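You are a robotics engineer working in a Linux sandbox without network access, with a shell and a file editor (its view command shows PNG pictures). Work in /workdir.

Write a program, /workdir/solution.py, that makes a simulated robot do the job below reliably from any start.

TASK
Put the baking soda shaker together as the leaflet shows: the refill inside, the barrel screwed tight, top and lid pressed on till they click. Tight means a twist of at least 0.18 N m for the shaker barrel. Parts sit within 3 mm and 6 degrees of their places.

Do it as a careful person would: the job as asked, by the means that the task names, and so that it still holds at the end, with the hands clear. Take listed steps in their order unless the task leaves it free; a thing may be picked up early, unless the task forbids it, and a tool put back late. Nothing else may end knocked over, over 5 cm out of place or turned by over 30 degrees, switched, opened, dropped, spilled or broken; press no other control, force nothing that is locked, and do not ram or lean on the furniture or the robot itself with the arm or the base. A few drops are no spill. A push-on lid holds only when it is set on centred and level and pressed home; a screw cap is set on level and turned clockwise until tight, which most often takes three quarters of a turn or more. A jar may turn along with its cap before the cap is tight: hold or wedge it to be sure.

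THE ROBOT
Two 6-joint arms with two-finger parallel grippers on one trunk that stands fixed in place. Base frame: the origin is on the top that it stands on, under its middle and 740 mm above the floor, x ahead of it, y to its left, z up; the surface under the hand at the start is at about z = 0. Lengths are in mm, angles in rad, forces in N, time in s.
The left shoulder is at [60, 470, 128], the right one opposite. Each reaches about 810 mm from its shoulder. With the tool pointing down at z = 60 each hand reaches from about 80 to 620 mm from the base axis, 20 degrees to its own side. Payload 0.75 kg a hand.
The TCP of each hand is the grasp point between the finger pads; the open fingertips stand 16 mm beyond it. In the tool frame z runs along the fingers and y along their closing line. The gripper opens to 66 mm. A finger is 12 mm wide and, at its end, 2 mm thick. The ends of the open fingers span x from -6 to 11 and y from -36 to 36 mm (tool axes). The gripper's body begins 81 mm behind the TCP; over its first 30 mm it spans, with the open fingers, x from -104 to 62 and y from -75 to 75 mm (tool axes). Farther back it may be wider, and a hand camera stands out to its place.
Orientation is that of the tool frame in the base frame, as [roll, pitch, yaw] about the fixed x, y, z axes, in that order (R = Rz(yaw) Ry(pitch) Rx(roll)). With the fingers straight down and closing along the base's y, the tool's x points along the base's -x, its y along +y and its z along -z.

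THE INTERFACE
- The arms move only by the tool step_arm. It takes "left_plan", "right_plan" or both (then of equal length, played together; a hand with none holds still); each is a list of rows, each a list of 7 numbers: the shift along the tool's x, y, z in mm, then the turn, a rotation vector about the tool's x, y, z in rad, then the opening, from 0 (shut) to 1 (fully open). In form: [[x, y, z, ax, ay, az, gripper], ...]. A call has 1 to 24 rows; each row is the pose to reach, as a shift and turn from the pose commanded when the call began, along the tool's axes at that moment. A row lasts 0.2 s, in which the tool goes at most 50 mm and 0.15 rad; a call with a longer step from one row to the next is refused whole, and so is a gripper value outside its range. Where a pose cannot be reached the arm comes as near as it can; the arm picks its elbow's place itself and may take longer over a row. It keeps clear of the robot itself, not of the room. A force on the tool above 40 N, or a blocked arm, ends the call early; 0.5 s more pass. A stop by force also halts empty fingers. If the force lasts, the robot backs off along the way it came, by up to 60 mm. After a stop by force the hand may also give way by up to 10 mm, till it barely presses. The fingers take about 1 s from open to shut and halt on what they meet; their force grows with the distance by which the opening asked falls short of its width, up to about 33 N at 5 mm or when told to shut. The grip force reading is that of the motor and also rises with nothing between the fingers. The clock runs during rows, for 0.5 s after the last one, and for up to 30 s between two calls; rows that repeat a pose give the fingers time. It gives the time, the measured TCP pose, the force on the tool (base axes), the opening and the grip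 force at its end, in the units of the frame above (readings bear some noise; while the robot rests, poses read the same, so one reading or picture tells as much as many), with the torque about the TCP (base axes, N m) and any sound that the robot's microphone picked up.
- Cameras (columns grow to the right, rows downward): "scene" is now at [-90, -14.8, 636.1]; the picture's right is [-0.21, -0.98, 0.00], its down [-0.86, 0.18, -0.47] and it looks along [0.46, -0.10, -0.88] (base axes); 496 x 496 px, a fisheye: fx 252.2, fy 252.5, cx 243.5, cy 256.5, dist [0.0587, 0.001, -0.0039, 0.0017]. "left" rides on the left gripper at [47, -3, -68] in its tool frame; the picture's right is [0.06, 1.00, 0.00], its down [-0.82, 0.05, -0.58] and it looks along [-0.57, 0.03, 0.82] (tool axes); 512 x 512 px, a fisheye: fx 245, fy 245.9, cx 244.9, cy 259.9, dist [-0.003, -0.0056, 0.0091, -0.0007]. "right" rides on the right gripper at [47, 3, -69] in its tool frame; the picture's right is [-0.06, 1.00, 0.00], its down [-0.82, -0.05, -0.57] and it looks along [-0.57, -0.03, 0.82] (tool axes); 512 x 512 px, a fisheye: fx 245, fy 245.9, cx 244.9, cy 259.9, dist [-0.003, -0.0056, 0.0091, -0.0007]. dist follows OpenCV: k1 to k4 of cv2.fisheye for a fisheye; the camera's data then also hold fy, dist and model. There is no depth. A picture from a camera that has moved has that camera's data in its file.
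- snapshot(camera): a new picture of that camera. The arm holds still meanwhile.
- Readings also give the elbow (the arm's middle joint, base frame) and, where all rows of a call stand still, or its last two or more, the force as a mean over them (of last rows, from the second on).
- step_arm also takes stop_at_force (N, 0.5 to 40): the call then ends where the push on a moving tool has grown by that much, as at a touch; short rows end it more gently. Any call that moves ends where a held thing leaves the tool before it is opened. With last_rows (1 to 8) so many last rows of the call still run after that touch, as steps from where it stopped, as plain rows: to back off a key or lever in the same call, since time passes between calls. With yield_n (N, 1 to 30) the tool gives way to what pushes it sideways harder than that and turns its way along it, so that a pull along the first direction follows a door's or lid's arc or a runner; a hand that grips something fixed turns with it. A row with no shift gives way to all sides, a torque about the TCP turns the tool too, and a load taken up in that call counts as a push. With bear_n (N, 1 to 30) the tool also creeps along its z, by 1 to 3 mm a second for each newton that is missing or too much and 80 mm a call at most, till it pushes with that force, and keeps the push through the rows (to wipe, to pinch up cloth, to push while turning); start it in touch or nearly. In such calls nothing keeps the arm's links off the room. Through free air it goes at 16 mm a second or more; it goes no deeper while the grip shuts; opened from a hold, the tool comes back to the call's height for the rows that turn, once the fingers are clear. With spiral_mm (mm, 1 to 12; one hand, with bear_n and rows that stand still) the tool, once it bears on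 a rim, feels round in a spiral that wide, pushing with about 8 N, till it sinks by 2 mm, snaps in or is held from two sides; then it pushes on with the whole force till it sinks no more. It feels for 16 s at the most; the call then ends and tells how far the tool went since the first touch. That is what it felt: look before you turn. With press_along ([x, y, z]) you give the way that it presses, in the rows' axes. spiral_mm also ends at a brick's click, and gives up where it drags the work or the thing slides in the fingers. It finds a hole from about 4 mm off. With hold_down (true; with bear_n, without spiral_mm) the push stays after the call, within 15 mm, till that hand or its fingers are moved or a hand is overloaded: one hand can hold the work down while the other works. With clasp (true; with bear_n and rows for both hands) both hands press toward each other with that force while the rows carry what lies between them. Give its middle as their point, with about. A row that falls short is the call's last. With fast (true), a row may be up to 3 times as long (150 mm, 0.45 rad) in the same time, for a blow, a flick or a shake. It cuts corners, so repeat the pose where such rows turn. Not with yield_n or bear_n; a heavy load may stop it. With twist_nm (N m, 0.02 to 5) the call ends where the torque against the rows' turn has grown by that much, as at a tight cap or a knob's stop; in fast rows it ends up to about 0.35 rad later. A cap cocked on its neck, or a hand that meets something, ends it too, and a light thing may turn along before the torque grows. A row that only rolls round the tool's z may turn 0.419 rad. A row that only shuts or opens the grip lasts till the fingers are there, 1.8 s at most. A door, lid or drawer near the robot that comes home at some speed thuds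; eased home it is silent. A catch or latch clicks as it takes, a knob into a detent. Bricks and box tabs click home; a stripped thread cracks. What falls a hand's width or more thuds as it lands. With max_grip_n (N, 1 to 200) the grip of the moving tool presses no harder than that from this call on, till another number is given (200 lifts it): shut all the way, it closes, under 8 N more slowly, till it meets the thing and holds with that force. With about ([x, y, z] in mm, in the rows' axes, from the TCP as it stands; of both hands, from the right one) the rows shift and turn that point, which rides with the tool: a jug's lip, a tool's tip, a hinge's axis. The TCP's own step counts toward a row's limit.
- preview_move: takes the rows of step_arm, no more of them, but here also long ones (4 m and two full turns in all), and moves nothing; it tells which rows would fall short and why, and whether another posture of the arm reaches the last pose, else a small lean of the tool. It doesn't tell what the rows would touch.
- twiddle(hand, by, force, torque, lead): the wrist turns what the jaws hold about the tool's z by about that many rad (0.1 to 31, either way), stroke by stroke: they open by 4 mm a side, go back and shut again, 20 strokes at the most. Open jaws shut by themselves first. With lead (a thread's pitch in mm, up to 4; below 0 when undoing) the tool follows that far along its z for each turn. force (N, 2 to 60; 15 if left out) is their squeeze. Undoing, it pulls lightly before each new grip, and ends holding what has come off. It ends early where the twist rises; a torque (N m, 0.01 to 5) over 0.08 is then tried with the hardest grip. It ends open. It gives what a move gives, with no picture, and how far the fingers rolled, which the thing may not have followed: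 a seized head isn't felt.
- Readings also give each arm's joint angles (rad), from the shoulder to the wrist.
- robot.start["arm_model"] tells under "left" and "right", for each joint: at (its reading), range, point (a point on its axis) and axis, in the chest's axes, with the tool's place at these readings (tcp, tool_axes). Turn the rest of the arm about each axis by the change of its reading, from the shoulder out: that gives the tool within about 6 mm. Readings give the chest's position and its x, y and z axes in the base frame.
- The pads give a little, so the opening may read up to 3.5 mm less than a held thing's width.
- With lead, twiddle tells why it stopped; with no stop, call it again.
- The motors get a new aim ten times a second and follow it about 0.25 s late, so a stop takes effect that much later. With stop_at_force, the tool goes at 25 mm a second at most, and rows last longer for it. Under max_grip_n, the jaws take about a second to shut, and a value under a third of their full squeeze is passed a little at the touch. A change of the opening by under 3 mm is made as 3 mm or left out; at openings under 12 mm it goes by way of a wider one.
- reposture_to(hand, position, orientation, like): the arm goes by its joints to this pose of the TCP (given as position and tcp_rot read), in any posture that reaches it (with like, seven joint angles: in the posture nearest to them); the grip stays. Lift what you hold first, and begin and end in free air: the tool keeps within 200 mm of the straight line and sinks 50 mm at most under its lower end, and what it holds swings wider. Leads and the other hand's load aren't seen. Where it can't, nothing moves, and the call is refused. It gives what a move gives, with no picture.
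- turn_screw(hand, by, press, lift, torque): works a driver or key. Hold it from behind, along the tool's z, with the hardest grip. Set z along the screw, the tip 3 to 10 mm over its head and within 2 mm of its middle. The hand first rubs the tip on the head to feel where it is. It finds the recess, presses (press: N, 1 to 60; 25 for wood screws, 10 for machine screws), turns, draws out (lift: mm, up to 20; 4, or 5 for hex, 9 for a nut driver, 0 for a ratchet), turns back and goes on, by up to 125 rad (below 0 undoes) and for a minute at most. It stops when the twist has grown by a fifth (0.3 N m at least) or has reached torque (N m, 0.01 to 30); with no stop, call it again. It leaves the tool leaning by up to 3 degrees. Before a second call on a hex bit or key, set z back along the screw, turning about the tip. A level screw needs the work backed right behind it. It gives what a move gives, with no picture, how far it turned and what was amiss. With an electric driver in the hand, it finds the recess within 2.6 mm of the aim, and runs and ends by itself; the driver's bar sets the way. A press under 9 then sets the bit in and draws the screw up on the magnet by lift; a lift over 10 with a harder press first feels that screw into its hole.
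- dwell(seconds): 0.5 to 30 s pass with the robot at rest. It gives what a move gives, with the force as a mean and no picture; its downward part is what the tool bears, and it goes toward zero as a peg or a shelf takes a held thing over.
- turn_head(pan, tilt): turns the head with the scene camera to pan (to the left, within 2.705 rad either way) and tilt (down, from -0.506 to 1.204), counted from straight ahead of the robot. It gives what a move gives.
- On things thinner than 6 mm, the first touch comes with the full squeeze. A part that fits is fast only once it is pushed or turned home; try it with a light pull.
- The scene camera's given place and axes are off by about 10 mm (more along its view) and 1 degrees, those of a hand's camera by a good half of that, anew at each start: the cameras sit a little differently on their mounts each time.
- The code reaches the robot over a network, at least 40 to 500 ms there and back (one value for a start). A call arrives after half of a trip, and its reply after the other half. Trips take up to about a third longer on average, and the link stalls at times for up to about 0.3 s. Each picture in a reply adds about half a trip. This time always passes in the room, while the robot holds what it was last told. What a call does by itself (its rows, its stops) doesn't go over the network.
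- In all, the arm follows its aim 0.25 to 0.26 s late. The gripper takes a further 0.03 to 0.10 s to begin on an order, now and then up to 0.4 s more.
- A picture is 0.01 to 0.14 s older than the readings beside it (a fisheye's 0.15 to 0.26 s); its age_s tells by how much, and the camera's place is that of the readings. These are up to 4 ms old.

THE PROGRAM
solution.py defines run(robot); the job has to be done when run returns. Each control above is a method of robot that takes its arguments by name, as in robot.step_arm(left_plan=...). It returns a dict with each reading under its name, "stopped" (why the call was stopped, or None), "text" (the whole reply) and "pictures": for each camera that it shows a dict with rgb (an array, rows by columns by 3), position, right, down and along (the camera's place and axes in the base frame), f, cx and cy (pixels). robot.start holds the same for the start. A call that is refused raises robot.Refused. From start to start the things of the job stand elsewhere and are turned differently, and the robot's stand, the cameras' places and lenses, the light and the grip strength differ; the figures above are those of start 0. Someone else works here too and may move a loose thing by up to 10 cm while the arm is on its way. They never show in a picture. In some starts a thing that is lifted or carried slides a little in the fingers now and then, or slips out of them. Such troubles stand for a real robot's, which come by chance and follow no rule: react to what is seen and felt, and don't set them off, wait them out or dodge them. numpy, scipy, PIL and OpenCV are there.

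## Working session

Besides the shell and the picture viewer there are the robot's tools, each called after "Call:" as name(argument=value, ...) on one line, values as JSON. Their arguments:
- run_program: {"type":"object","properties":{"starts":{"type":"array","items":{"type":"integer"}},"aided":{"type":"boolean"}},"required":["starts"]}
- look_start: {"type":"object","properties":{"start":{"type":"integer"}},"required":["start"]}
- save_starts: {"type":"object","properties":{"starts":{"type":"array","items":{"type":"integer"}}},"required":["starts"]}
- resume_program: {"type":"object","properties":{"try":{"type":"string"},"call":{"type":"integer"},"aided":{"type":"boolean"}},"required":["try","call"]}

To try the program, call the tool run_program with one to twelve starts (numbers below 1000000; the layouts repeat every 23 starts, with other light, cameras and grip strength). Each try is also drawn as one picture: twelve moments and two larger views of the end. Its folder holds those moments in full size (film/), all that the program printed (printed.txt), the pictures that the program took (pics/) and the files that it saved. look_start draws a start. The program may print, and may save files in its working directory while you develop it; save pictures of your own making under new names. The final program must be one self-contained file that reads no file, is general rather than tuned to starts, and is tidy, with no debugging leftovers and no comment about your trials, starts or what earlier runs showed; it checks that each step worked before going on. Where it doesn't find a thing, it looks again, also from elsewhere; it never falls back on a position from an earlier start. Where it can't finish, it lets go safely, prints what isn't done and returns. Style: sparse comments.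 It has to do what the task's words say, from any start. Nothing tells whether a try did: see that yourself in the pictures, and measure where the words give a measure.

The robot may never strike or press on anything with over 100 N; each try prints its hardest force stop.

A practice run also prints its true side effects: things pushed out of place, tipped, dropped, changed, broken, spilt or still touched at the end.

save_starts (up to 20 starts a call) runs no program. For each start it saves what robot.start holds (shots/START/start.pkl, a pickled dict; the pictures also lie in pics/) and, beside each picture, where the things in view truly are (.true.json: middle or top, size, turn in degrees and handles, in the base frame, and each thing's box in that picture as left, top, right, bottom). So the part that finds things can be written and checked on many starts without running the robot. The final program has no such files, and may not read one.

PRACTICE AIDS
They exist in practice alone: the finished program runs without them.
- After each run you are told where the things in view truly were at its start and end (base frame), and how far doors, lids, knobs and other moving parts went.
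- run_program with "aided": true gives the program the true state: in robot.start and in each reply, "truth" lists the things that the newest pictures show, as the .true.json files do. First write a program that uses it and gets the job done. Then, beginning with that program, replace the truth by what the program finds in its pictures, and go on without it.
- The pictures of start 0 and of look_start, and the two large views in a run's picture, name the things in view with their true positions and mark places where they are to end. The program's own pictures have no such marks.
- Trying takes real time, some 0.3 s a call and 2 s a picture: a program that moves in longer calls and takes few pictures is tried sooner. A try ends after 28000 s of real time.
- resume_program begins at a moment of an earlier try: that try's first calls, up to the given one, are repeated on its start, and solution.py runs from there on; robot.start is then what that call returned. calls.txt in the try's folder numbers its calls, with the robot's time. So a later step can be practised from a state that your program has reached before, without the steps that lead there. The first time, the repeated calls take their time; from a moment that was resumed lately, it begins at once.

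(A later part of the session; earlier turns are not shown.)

View /tmp/a.png

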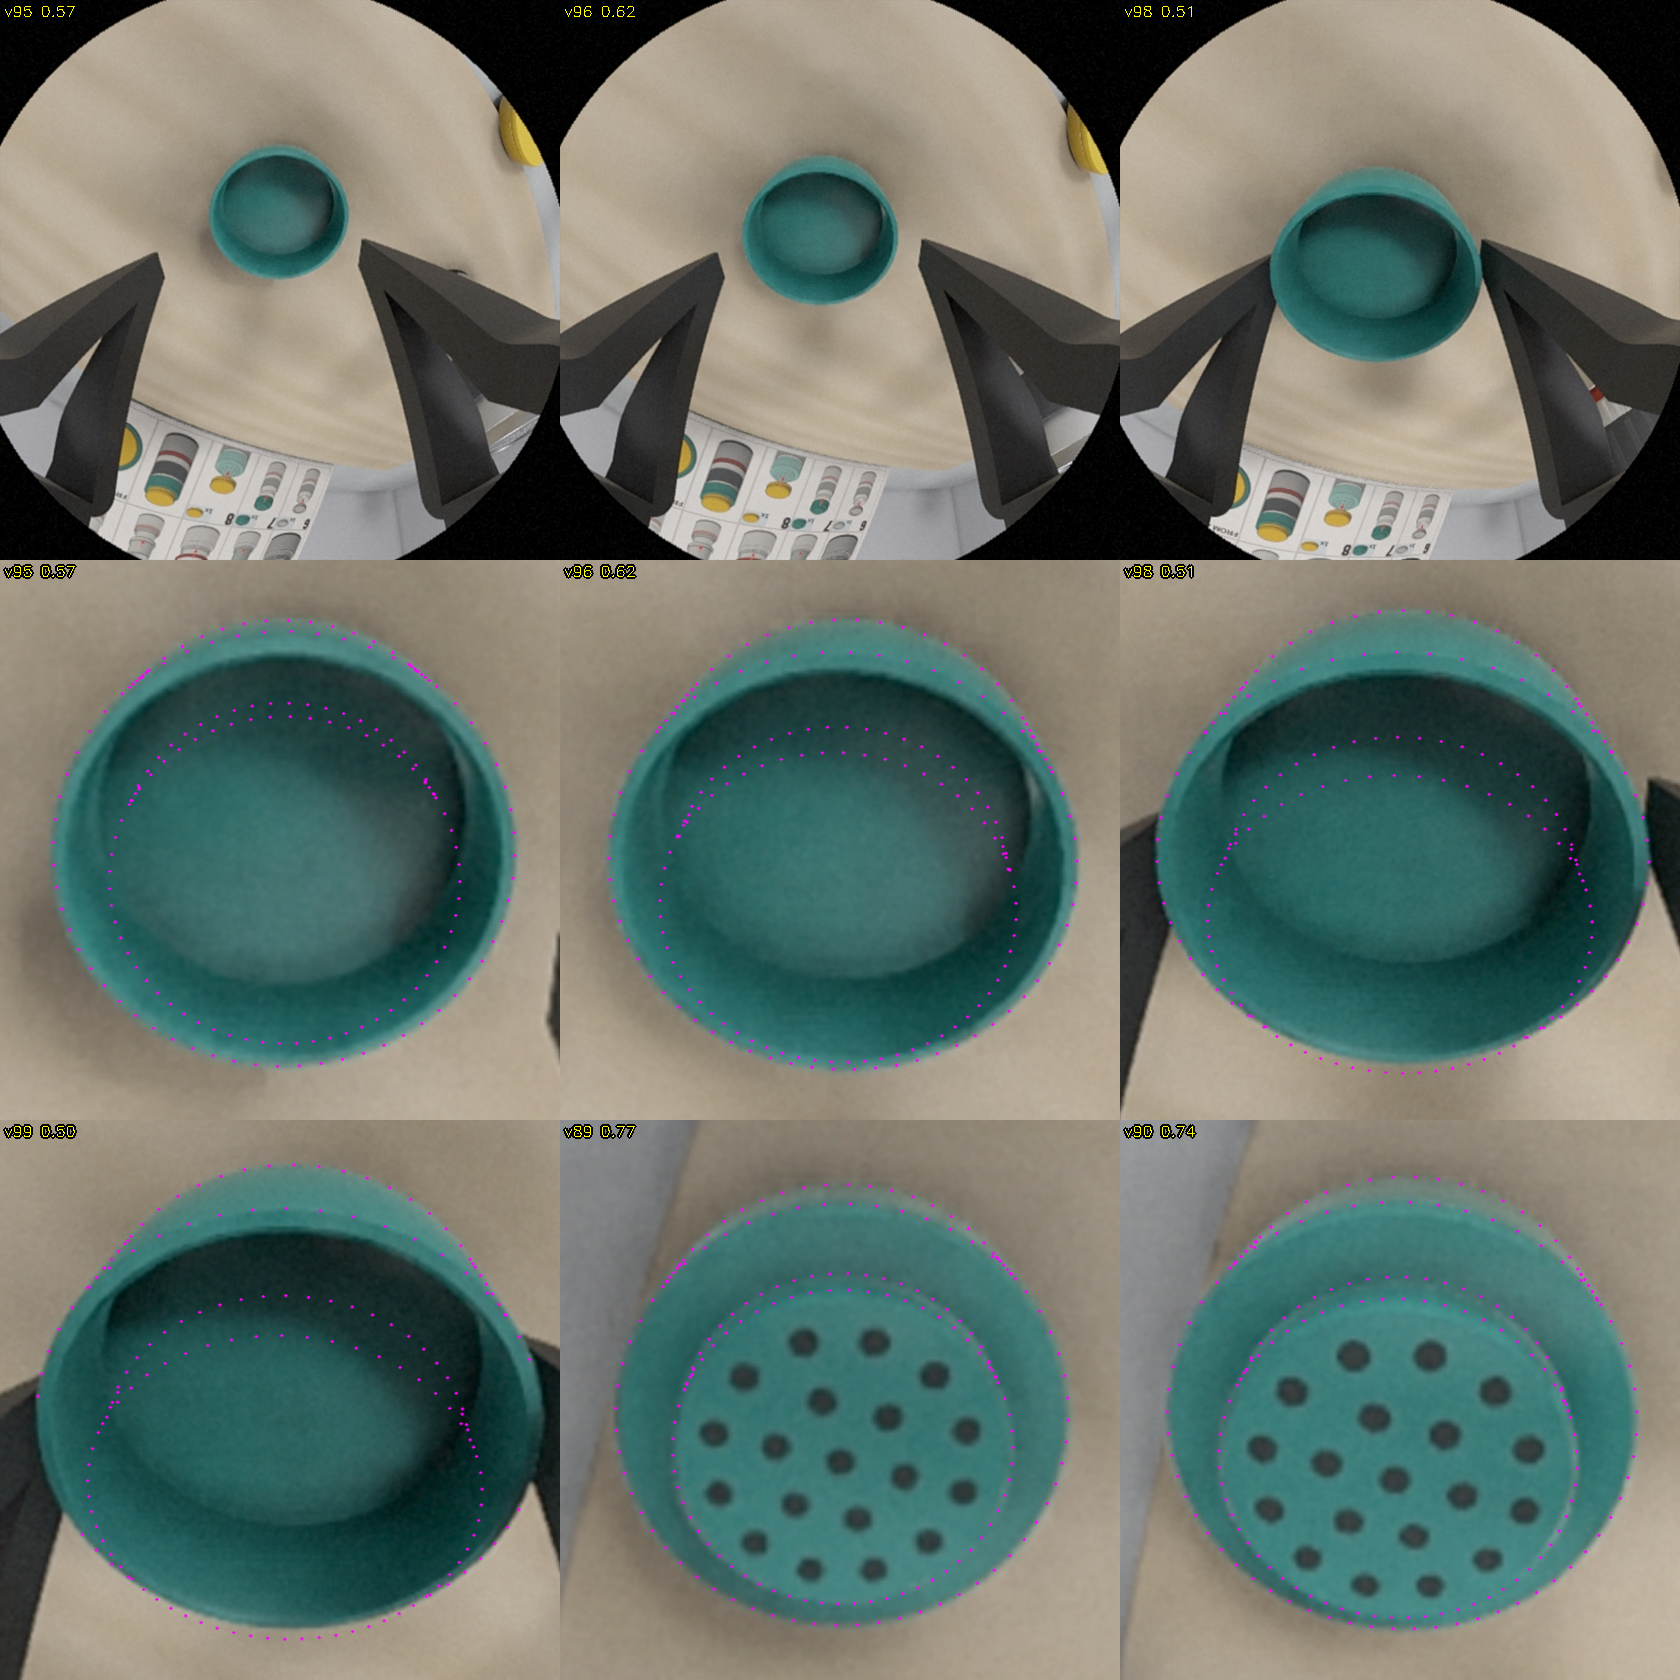

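```bash
cd /workdir && wc -l src/*.py && cat src/a_geom.py
```

```text
  202 src/a_geom.py
  285 src/b_view.py
  246 src/c_arm.py
  162 src/d_scene.py
  760 src/e_job.py
 1655 total
"""Assembles the baking soda shaker: cup, refill, seal, barrel, band, sieve, top, lid."""
from contextlib import suppress
from dataclasses import dataclass
from functools import cache, partial

import cv2
import numpy as np
from scipy.optimize import least_squares
from scipy.spatial.transform import Rotation

UP = np.array([0.0, 0.0, 1.0])
BOARD_SIZE = np.array([410.0, 800.0])
BOARD_TOP = 9.0
TIP = 16.0
OPEN = 66.0


def rot(w):
    return Rotation.from_rotvec(w).as_matrix()


def rotvec(R):
    return Rotation.from_matrix(R).as_rotvec()


def norm(v):
    return np.linalg.norm(v, axis=-1)


def unit(v):
    return v / (np.linalg.norm(v, axis=-1, keepdims=True) + 1e-12)


def across(v, axis):
    return v - (v @ axis)[..., None] * axis


def angle(a, b):
    return np.degrees(np.arctan2(norm(np.cross(a, b)), a @ b))


def swing(a, b):
    return rot(unit(np.cross(a, b)) * np.radians(angle(a, b)))


def downward(yaw):
    return rot(UP * yaw) @ np.diag([-1.0, 1.0, -1.0])


@dataclass(frozen=True)
class Shape:
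    """A round part: tubes (inner radius, outer radius, z from, z to), edges (radius, z, weight), height of its seat."""
    tubes: tuple
    rings: tuple
    seat: float

    @property
    def height(self):
        return max(t[3] for t in self.tubes)

    @property
    def radius(self):
        return max(t[1] for t in self.tubes)


SHAPES = {
    'cup': Shape(((0, 29.4, 0, 4), (23.5, 29.4, 4, 39.7), (23.5, 25.3, 39.7, 57.8)),
                 ((29.9, 0, 0.7), (29.9, 4.6, 0.5), (29.3, 39.7, 1), (25.4, 39.9, 0.6), (25.3, 57.8, 0.6),
                  (23.5, 57.8, 1.3)), 0.0),
    'refill': Shape(((0, 21.3, 0, 81.4),), ((21.3, 1.5, 0.6), (21.3, 81.4, 1)), 5.0),
    'seal': Shape(((26.9, 29.4, 0, 8),), ((29.3, 0.4, 1), (29.3, 7.6, 1), (27, 0.4, 0.8), (27, 7.6, 0.8)), 40.0),
    'barrel': Shape(((26.4, 29.6, 0, 12.7), (23.3, 26.3, 12.7, 58)),
                    ((29.6, 0, 0.8), (29.6, 12.7, 0.6), (26.5, 12.9, 0.7), (26.3, 58, 1), (23.3, 58, 1),
                     (23.3, 12.7, 0.6), (26.4, 0, 0.8)), 48.0),
    'band': Shape(((28, 29.9, 0, 28),), ((29.9, 0, 1), (29.9, 28, 1), (28, 0, 1), (28, 28, 0.6)), 60.7),
    'sieve': Shape(((0, 20.7, 0, 7.4), (0, 26.5, 7.4, 15)),
                   ((20.7, 0, 0.4), (26.5, 7.4, 0.5), (26.5, 15, 1), (18.9, 15, 0.7)), 98.6),
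    'top': Shape(((0, 29.7, 0, 22.3), (0, 20.8, 22.3, 31)),
                 ((29.7, 0, 0.8), (29.7, 22.3, 1), (20.8, 31, 0.6), (21, 22.5, 0.4)), 93.8),
    'lid': Shape(((0, 24.7, 0, 11.8),), ((24.7, 0, 0.7), (24.7, 11.8, 1)), 117.5),
}
ORDER = list(SHAPES)


@dataclass(frozen=True)
class Body:
    """A part, placed by the middle of its foot and its axis."""
    name: str
    foot: np.ndarray
    axis: np.ndarray

    @property
    def shape(self):
        return SHAPES[self.name]

    @property
    def middle(self):
        return self.at(self.shape.height / 2)

    @property
    def top(self):
        return self.at(self.shape.height)

    def at(self, z):
        return self.foot + z * self.axis

    def moved(self, shift, R=np.eye(3), about=np.zeros(3)):
        return Body(self.name, about + R @ (self.foot - about) + shift, R @ self.axis)

    def cast(self, starts, rays, grow=0.0):
        """The multiple of each ray at which it meets the part, or infinity."""
        P = starts - self.foot
        z, dz = P @ self.axis, rays @ self.axis + 1e-9
        P, D = across(P, self.axis), across(rays, self.axis)
        square = (D * D).sum(-1) + 1e-12
        nearest = -(P * D).sum(-1) / square
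        miss = (P * P).sum(-1) - square * nearest ** 2
        first = np.inf
        for inner, outer, z0, z1 in self.shape.tubes:
            t0, t1 = (z0 - grow - z) / dz, (z1 + grow - z) / dz
            wall, bore = (np.sqrt(np.maximum(r * r - miss, 0) / square) for r in (outer + grow, inner and inner - grow))
            t = np.maximum(np.maximum(np.minimum(t0, t1), 0), nearest - wall)
            t = np.where(abs(t - nearest) < bore, nearest + bore, t)
            first = np.minimum(first, np.where(t < np.minimum(np.maximum(t0, t1), nearest + wall), t, np.inf))
        return first

    def hides(self, points, eye, grow=-0.15):
        return self.cast(points, eye - points, grow) < 1

    def outline(self, eye, count=90):
        """Points, tangents and weights of the edges that can be seen from eye."""
        side = across(eye - self.foot, self.axis) + 1e-6
        u, far = unit(side), norm(side)
        v = np.cross(self.axis, u)
        t = (np.arange(count) + 0.5)[:, None] * 2 * np.pi / count
        radial, tangent = np.cos(t) * u + np.sin(t) * v, np.cos(t) * v - np.sin(t) * u
        rows = [(self.at(z) + r * radial, tangent, np.full(count, w)) for r, z, w in self.shape.rings]
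        for _, r, z0, z1 in self.shape.tubes:
            if far > 1.02 * r and z1 - z0 > 5.5:
                zs = np.arange(z0 + 1.5, z1 - 1, 180 / count)[:, None]
                weight = np.full(len(zs), np.clip(1.5 * far / norm(eye - self.middle), 0.3, 1))
                for sign in (1, -1):
                    rim = r * (u * r / far + sign * v * np.sqrt(1 - (r / far) ** 2))
                    rows.append((self.at(zs) + rim, np.tile(sign * self.axis, (len(zs), 1)), weight))
        points, tangents, weights = (np.concatenate(column) for column in zip(*rows))
        seen = ~self.hides(points, eye)
        return points[seen], tangents[seen], weights[seen]

    def distance(self, points):
        P = points - self.middle
        side = norm(across(P, self.axis)) - self.shape.radius
        height = abs(P @ self.axis) - self.shape.height / 2
        return np.hypot(np.maximum(side, 0), np.maximum(height, 0)) + np.minimum(np.maximum(side, height), 0)

    def hull(self):
        u = unit(np.cross(self.axis, [0.6, 0.7, 0.3]))
        t = np.arange(12)[:, None] * np.pi / 6
        ring = self.shape.radius * (np.cos(t) * u + np.sin(t) * np.cross(self.axis, u))
        return np.concatenate([ring + self.foot, ring + self.middle, ring + self.top])


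def stack_on(cup, count):
    return [Body(name, cup.at(SHAPES[name].seat), cup.axis) for name in ORDER[:count]]


@dataclass(frozen=True)
class Board:
    middle: np.ndarray
    yaw: float

    def margins(self, point):
        local = (point[..., :2] - self.middle) @ rot(UP * self.yaw)[:2, :2]
        return BOARD_SIZE / 2 - abs(local), np.sign(local)

    def inside(self, point):
        return self.margins(point)[0].min(-1)

    def outward(self, point):
        margins, signs = self.margins(point)
        return rot(UP * self.yaw)[:, margins.argmin()] * signs[margins.argmin()]

    def support(self, point):
        return BOARD_TOP * (self.inside(point) > -10)

    def stand(self, name, point):
        return Body(name, np.r_[point[:2], self.support(point)], UP)

    def lean(self, name, point):
        """The part with its foot there, tilted over the board's edge."""
        radius = SHAPES[name].tubes[0][1]
        slope = BOARD_TOP / (radius + np.clip(-self.inside(point), 0, radius))
        return Body(name, np.r_[point[:2], radius * slope], unit(UP + slope * self.outward(point)))

    def bears(self, body):
        """Whether the part could rest like this, as far as its place is known."""
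        radius, tilt = body.shape.tubes[0][1], angle(body.axis, UP)
        off = abs(self.inside(body.foot) + radius / 2) - radius / 2
        return tilt > 60 or (off < 6 if tilt > 5 else off > -6)

    def lay(self, name, point, yaw):
        shape, axis = SHAPES[name], rot(UP * yaw)[:, 0]
        return Body(name, np.r_[point[:2], self.support(point) + shape.radius] - axis * shape.height / 2, axis)
```

```bash
cd /workdir && cat src/b_view.py
```

```text
class View:
    """A fisheye picture with its camera's pose."""

    def __init__(self, picture):
        self.rgb = picture['rgb']
        self.focal = np.array([picture['f'], picture['fy']])
        self.centre = np.array([picture['cx'], picture['cy']])
        self.dist = np.array(picture['dist'])
        self.eye = np.array(picture['position'], float)
        self.R = rot(rotvec(np.array([picture['right'], picture['down'], picture['along']]).T))
        self.image = cv2.GaussianBlur(self.rgb.astype(np.float32), (0, 0), 0.7)
        self.floor = 0.15 * np.percentile(self.image, 70)
        dark = cv2.GaussianBlur(self.image.max(2), (0, 0), 1.5) < 9
        rows, columns = np.indices(dark.shape)
        dark &= np.hypot(columns - self.centre[0], rows - self.centre[1]) > 235
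        self.blind = cv2.dilate(dark.astype(np.uint8), np.ones((13, 13), np.uint8))
        self.blind[[0, 1, 2, -3, -2, -1]] = self.blind[:, [0, 1, 2, -3, -2, -1]] = 1
        self.fingers = None
        self.maps = None

    def stretch(self, theta):
        return 1 + np.polyval([*self.dist[::-1], 0], theta * theta)

    def pixel(self, points):
        X = (points - self.eye) @ self.R
        r = np.hypot(X[..., 0], X[..., 1]) + 1e-9
        theta = np.arctan2(r, X[..., 2])
        return self.centre + self.focal * X[..., :2] * (theta * self.stretch(theta) / r)[..., None]

    def ray(self, pixels):
        m = (np.asarray(pixels, float) - self.centre) / self.focal
        r = norm(m) + 1e-9
        theta = r
        for _ in range(8):
            theta = r / self.stretch(theta)
        return np.concatenate([m * (np.sin(theta) / r)[..., None], np.cos(theta)[..., None]], -1) @ self.R.T

    def sample(self, pixels, image=None):
        image = self.image if image is None else image
        flat = pixels.reshape(-1, 2).astype(np.float32)
        grid = np.concatenate([flat, np.zeros((1024 - len(flat) % 1024, 2), np.float32)]).reshape(-1, 1024, 2)
        values = cv2.remap(image, grid, None, cv2.INTER_LINEAR, borderMode=cv2.BORDER_REPLICATE)
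        return values.reshape((-1,) + image.shape[2:])[:len(flat)].reshape(pixels.shape[:-1] + image.shape[2:])

    def sees(self, points):
        pixels = self.pixel(points)
        seen = self.sample(pixels, self.blind) == 0
        if self.fingers:
            mask, tcp, closing, width = self.fingers
            seen &= (self.sample(pixels, mask) == 0) | (abs((points - tcp) @ closing) < width / 2 - 1.5)
        return seen

    def normals(self, points, tangents):
        pixels = self.pixel(points)
        t = unit(self.pixel(points + 0.05 * tangents) - pixels)
        return pixels, t[:, ::-1] * [1, -1]

    def slopes(self, points, normals):
        """Pixels along the normals for each mm that the points move."""
        here = self.pixel(points)
        return np.stack([((self.pixel(points + 0.01 * e) - here) * normals).sum(1) / 0.01 for e in np.eye(3)], 1)

    def nearest_edges(self, pixels, normals, reach, image=None):
        """Offset and contrast of the likeliest smooth edge along each normal; a grey image must brighten along it."""
        offsets = np.arange(-int(2 * reach + 2), int(2 * reach + 2) + 0.1, 0.5)
        steps = np.r_[offsets[0] - 0.5, offsets, offsets[-1] + 0.5]
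        line = pixels[:, None] + steps[:, None] * normals[:, None]
        along = 1.5 * (normals[:, ::-1] * [1, -1])[:, None]
        strip = self.sample(np.stack([line - along, line, line + along]), image).mean(0)
        change, level = strip[:, 2:] - strip[:, :-2], strip[:, 1:-1]
        i = np.arange(len(pixels))
        if image is None:
            linked = (norm(np.diff(pixels, axis=0)) < 12) & ((normals[1:] * normals[:-1]).sum(1) > 0.9)
            trio = change[np.stack([i - np.r_[False, linked], i, i + np.r_[linked, False]])]
            mean = trio.mean(0)
            change, level = norm(mean) - 0.8 * norm(trio - mean).mean(0), level.mean(-1)
        change = np.maximum(change, 0)
        contrast = change / (level + self.floor)
        peak = (change[:, 1:-1] >= change[:, :-2]) & (change[:, 1:-1] > change[:, 2:])
        merit = peak * np.sqrt(np.minimum(contrast[:, 1:-1], 0.25)) * np.exp(-0.5 * (offsets[1:-1] / reach) ** 2)
        k = merit.argmax(1) + 1
        a, b, c = change[i, k - 1], change[i, k], change[i, k + 1]
        found = merit.max(1) > 0
        return found * (offsets[k] + 0.25 * (a - c) / np.minimum(a - 2 * b + c, -1e-6)), found * contrast[i, k]

    def align(self, points, tangents, step):
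        """Moves the camera till a dark outline whose place is known fits the picture; gives the share that fits."""
        eye, R, grey = self.eye, self.R, self.image.mean(2)
        soft = cv2.GaussianBlur(np.log(grey + 10), (0, 0), 2)
        normals = self.normals(points, tangents)[1]
        line = np.arange(-14, 15) * step
        shifts = np.stack(np.meshgrid(line[2:-2], line[4:-4], line), -1).reshape(-1, 3)
        pixels = self.pixel(points[::2] - shifts[:, None])
        rise = self.sample(pixels + 3 * normals[::2], soft) - self.sample(pixels - 3 * normals[::2], soft)
        self.eye = eye + shifts[np.minimum(rise, 0.8).mean(1).argmax()]
        hold = np.diag([0.008] * 3 + [2500] * 3)
        for reach in (4, 3, 2, 1.5, 1, 1):
            pixels, normals = self.normals(points, tangents)
            offsets, contrast = self.nearest_edges(pixels, normals, reach, grey)
            slopes = self.slopes(points, normals)
            J = -np.hstack([slopes, np.cross(points - self.eye, slopes)])
            JW = J.T * (np.clip(contrast / 0.1, 0, 1) / (1 + (2 * offsets / reach) ** 2))
            change = np.linalg.solve(JW @ J + hold, JW @ offsets - hold @ np.r_[self.eye - eye, rotvec(self.R @ R.T)])
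            self.eye, self.R = self.eye + change[:3], rot(change[3:]) @ self.R
        return np.mean((abs(offsets) < 0.6) & (contrast > 0.05))

    def edge_sums(self, pixels, normals, weights, reach):
        """Mean contrast across an outline for each shift of it by up to reach pixels."""
        if self.maps is None:
            gx, gy = (cv2.Sobel(self.image, cv2.CV_32F, i, 1 - i, scale=1 / 8) for i in (1, 0))
            level = cv2.GaussianBlur(self.image.mean(2), (0, 0), 1.5) + self.floor
            xx, xy, yy = ((a * b).sum(2) / level ** 2 for a, b in ((gx, gx), (gx, gy), (gy, gy)))
            maps = []
            for t in np.arange(8) * np.pi / 8:
                c, s = float(np.cos(t)), float(np.sin(t))
                contrast = np.sqrt(np.clip(xx * c * c + 2 * xy * c * s + yy * s * s, 0, 0.01))
                maps.append(cv2.GaussianBlur(contrast * (1 - self.blind), (0, 0), 0.9))
            self.maps = np.pad(maps - 0.7 * np.roll(maps, 4, 0), ((0, 0), (150, 150), (150, 150)))
        turns = np.round(np.arctan2(normals[:, 1], normals[:, 0]) * 8 / np.pi).astype(int) % 8
        total = np.zeros((2 * reach + 1,) * 2, np.float32)
        for k, (x, y), w in zip(turns, np.round(pixels).astype(int) + 150, weights.tolist()):
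            total += w * self.maps[k, y - reach:y + reach + 1, x - reach:x + reach + 1]
        return total / (weights.sum() + 5)


def visible_edges(view, body, others, count=90):
    points, tangents, weights = body.outline(view.eye, count)
    seen = view.sees(points)
    for other in others:
        if other is not body:
            seen &= ~other.hides(points, view.eye, 0.1)
    return points[seen], tangents[seen], weights[seen]


def spread(bodies, shift, tilt, own=None, R=np.eye(3), pivot=None):
    """Covariance of poses: a shared shift (mm) and tilt (degrees) along R, and each body's own (side, height, tilt)."""
    pivot = bodies[-1].top if pivot is None else pivot
    link = np.zeros((6 * len(bodies), 6))
    private = np.zeros((6 * len(bodies),) * 2)
    for i, body in enumerate(bodies):
        link[6 * i:6 * i + 6] = np.eye(6)
        link[6 * i:6 * i + 3, 3:] = np.cross(np.eye(3), body.middle - pivot).T
        side, height, lean = own[i] if own else (0.01, 0.01, 0.01)
        axial = np.outer(body.axis, body.axis)
        private[6 * i:6 * i + 3, 6 * i:6 * i + 3] = side ** 2 * (np.eye(3) - axial) + height ** 2 * axial
        private[6 * i + 3:6 * i + 6, 6 * i + 3:6 * i + 6] = np.radians(lean) ** 2 * np.eye(3)
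    root = link @ np.kron(np.eye(2), R) * np.r_[np.broadcast_to(shift, 3), np.radians(np.broadcast_to(tilt, 3))]
    return root @ root.T + private


COARSE = (2.5, 2, 1.5, 1.2, 1, 0.8, 0.8)
FINE = (1.5, 1.5, 1.2, 1, 0.8, 0.8)


@dataclass
class Fit:
    bodies: list
    match: float
    merit: float

    @property
    def body(self):
        return self.bodies[-1]


def shares(pixels, normals):
    """Less than one where outlines run over the same edge in the picture."""
    apart = pixels[:, None] - pixels
    aside = (apart * normals[:, None]).sum(-1)
    near = np.exp(-(apart * apart).sum(-1) / 50) * (abs(aside) < 1.3) * (abs(normals @ normals.T) > 0.9)
    i = np.arange(len(pixels))
    return (near * (abs(i[:, None] - i) < 7)).sum(1) / near.sum(1)


def refine(view, bodies, expected, cov, screens=(), reaches=COARSE):
    """Fits the bodies' edges to the picture, held near the expected poses."""
    stiffness = np.linalg.inv(cov)
    for reach in reaches:
        edges = [visible_edges(view, body, [*bodies, *screens]) for body in bodies]
        points, tangents, weights = (np.concatenate(column) for column in zip(*edges))
        if len(points) < 10:
            return Fit(expected, 0.0, -np.inf)
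        owner = np.repeat(np.arange(len(bodies)), [len(edge[0]) for edge in edges])
        pixels, normals = view.normals(points, tangents)
        offsets, contrast = view.nearest_edges(pixels, normals, reach)
        strength = weights * np.clip((contrast - 0.006) / 0.035, 0, 1)
        slopes = view.slopes(points, normals)
        J = np.zeros((len(points), len(bodies), 6))
        middles = np.array([body.middle for body in bodies])[owner]
        J[np.arange(len(points)), owner] = np.hstack([slopes, np.cross(points - middles, slopes)])
        J = J.reshape(len(points), -1)
        JW = J.T * (2 * strength / reach ** 2 / (1 + (2 * offsets / reach) ** 2))
        off = np.concatenate([[*(b.middle - e.middle), *np.cross(e.axis, b.axis)] for b, e in zip(bodies, expected)])
        step = np.linalg.solve(JW @ J + stiffness, JW @ offsets - stiffness @ off)
        bodies = [b.moved(x[:3], rot(x[3:]), b.middle) for b, x in zip(bodies, step.reshape(-1, 6))]
    share = shares(pixels, normals)
    hits, total = (share * strength * np.exp(-0.5 * (offsets / 0.6) ** 2)).sum(), share @ weights
    return Fit(bodies, hits / (total + 5), hits - 0.2 * total - 0.7 * off @ stiffness @ off)


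def locate(view, expected, shift, tilt, screens=(), keep=4, **priors):
    """Searches for bodies that lie within about twice shift (mm) and tilt (degrees) of the expected poses."""
    cov = spread(expected, shift, tilt, **priors)
    shift, tilt = np.max(shift), np.max(tilt)
    pivot = expected[-1].top
    sight, far = unit(pivot - view.eye), norm(pivot - view.eye)
    reach = int(np.clip(2.2 * shift * view.focal[0] / far, 3, 110))
    u = unit(np.cross(expected[-1].axis, sight))
    v = np.cross(expected[-1].axis, u)
    leans = [np.zeros(3)]
    for ring in np.arange(3.0, min(1.6 * tilt, 10) + 0.1, 3.0):
        turns = np.linspace(0, 2 * np.pi, 6, endpoint=False) + ring
        leans += [np.radians(ring) * (np.cos(t) * u + np.sin(t) * v) for t in turns]
    steps = int(min(2 * shift, 24) / (0.022 * far))
    shifts = np.arange(-reach, reach + 1) * far / view.focal[0] / shift
    penalty = 0.0006 * (shifts[:, None] ** 2 + shifts ** 2)
    guesses = []
    for lean in leans:
        for depth in np.arange(-steps, steps + 1) * 0.022 * far:
            bodies = [b.moved(depth * sight, rot(lean), pivot) for b in expected]
            edges = [visible_edges(view, b, [*bodies, *screens], 48) for b in bodies]
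            points, tangents, weights = (np.concatenate(column) for column in zip(*edges))
            if len(points) > 10:
                sums = view.edge_sums(*view.normals(points, tangents), weights, reach) - penalty
                row, column = np.unravel_index(sums.argmax(), sums.shape)
                turn = swing(sight, view.ray(view.pixel(pivot) + [column - reach, row - reach]))
                guesses.append((sums.max(), [b.moved(0, turn, view.eye) for b in bodies]))
    guesses.sort(key=lambda guess: -guess[0])
    starts = [expected] + [bodies for _, bodies in guesses[:keep]]
    best = max((refine(view, bodies, expected, cov, screens) for bodies in starts), key=lambda fit: fit.merit)
    for lean in np.radians([3.0, 1.5] if tilt < 2.5 else [6.0, 3.0, 1.5]):
        starts = [[b.moved(0, rot(lean * way), best.body.top) for b in best.bodies] for way in (u, -u, v, -v)]
        fits = [refine(view, bodies, expected, cov, screens, FINE) for bodies in starts]
        best = max([best, *fits], key=lambda fit: fit.merit)
    TRACE('fit', view=view, bodies=best.bodies, matches=[best.match], expected=expected, screens=list(screens), shift=shift, tilt=tilt, cov=cov)  #dbg
    return best


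# The mix of log red, green and blue that marks a part, and by how much it has to exceed that of the grey fingers.
TINTS = {'seal': ((1, -1, 0), 0.44), 'top': ((-1, 1, 0), 0.25), 'lid': ((0, 1, -1), 0.3)}


class Tint:
    """Where a picture has the colour of a part, in the neighbourhood of that part."""

    def __init__(self, view, body, screens=()):
        mix, level = TINTS[body.name]
        turns = np.linspace(-1, 1, 110) * (body.shape.radius + 18) / norm(body.middle - view.eye)
        sight = unit(body.middle - view.eye)
        u = unit(np.cross(sight, view.R[:, 1]))
        rays = (sight + turns[:, None, None] * u + turns[:, None] * np.cross(sight, u)).reshape(-1, 3)
        self.eye, self.rays = view.eye, rays[view.sees(view.eye + 1000 * rays)]
        fingers = (cv2.erode(view.fingers[0], np.ones((15, 15), np.uint8)) > 0) & (view.blind == 0)
        colours = np.log((view.sample(view.pixel(self.eye + self.rays)) + 8) / view.image[fingers].mean(0))
        self.values = np.clip((colours @ mix - level) / 0.15, -1, 1)
        self.depths = np.min([np.full(len(self.rays), 1e4)] + [other.cast(self.eye, self.rays) for other in screens], 0)

    def under(self, body):
        return self.values[body.cast(self.eye, self.rays) < self.depths]

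    def share(self, body):
        values = self.under(body)
        return (values > 0).sum() / (len(values) + 10)


def fit_tints(tints, guesses):
    """The pose, from the best guess on, in which a part covers most of its colour in all the pictures."""
    def merit(body):
        return sum(tint.under(body).sum() for tint in tints)
    body = max(guesses, key=merit)
    steps = np.vstack([np.zeros(5), np.eye(5), -np.eye(5)]) * [0.5, 0.5, 1, 0.03, 0.03]
    for size in (2, 2, 1, 1, 1, 1, 0.5, 0.5, 0.5, 0.5):
        body = max((body.moved(step[:3], rot([*step[3:], 0]), body.middle) for step in size * steps), key=merit)
    return body


def search(view, guesses, *spreads, screens=(), **priors):
    """The best fit of one part near any of the guesses; its match is nil if the part's colour isn't there."""
    fits = [locate(view, [guess], *spreads, screens, **priors) for guess in guesses]
    fit = max(fits, key=lambda fit: fit.merit)
    if fit.body.name in TINTS and Tint(view, fit.body, screens).share(fit.body) < 0.45:
        fit.match = 0.0
    return fit
```

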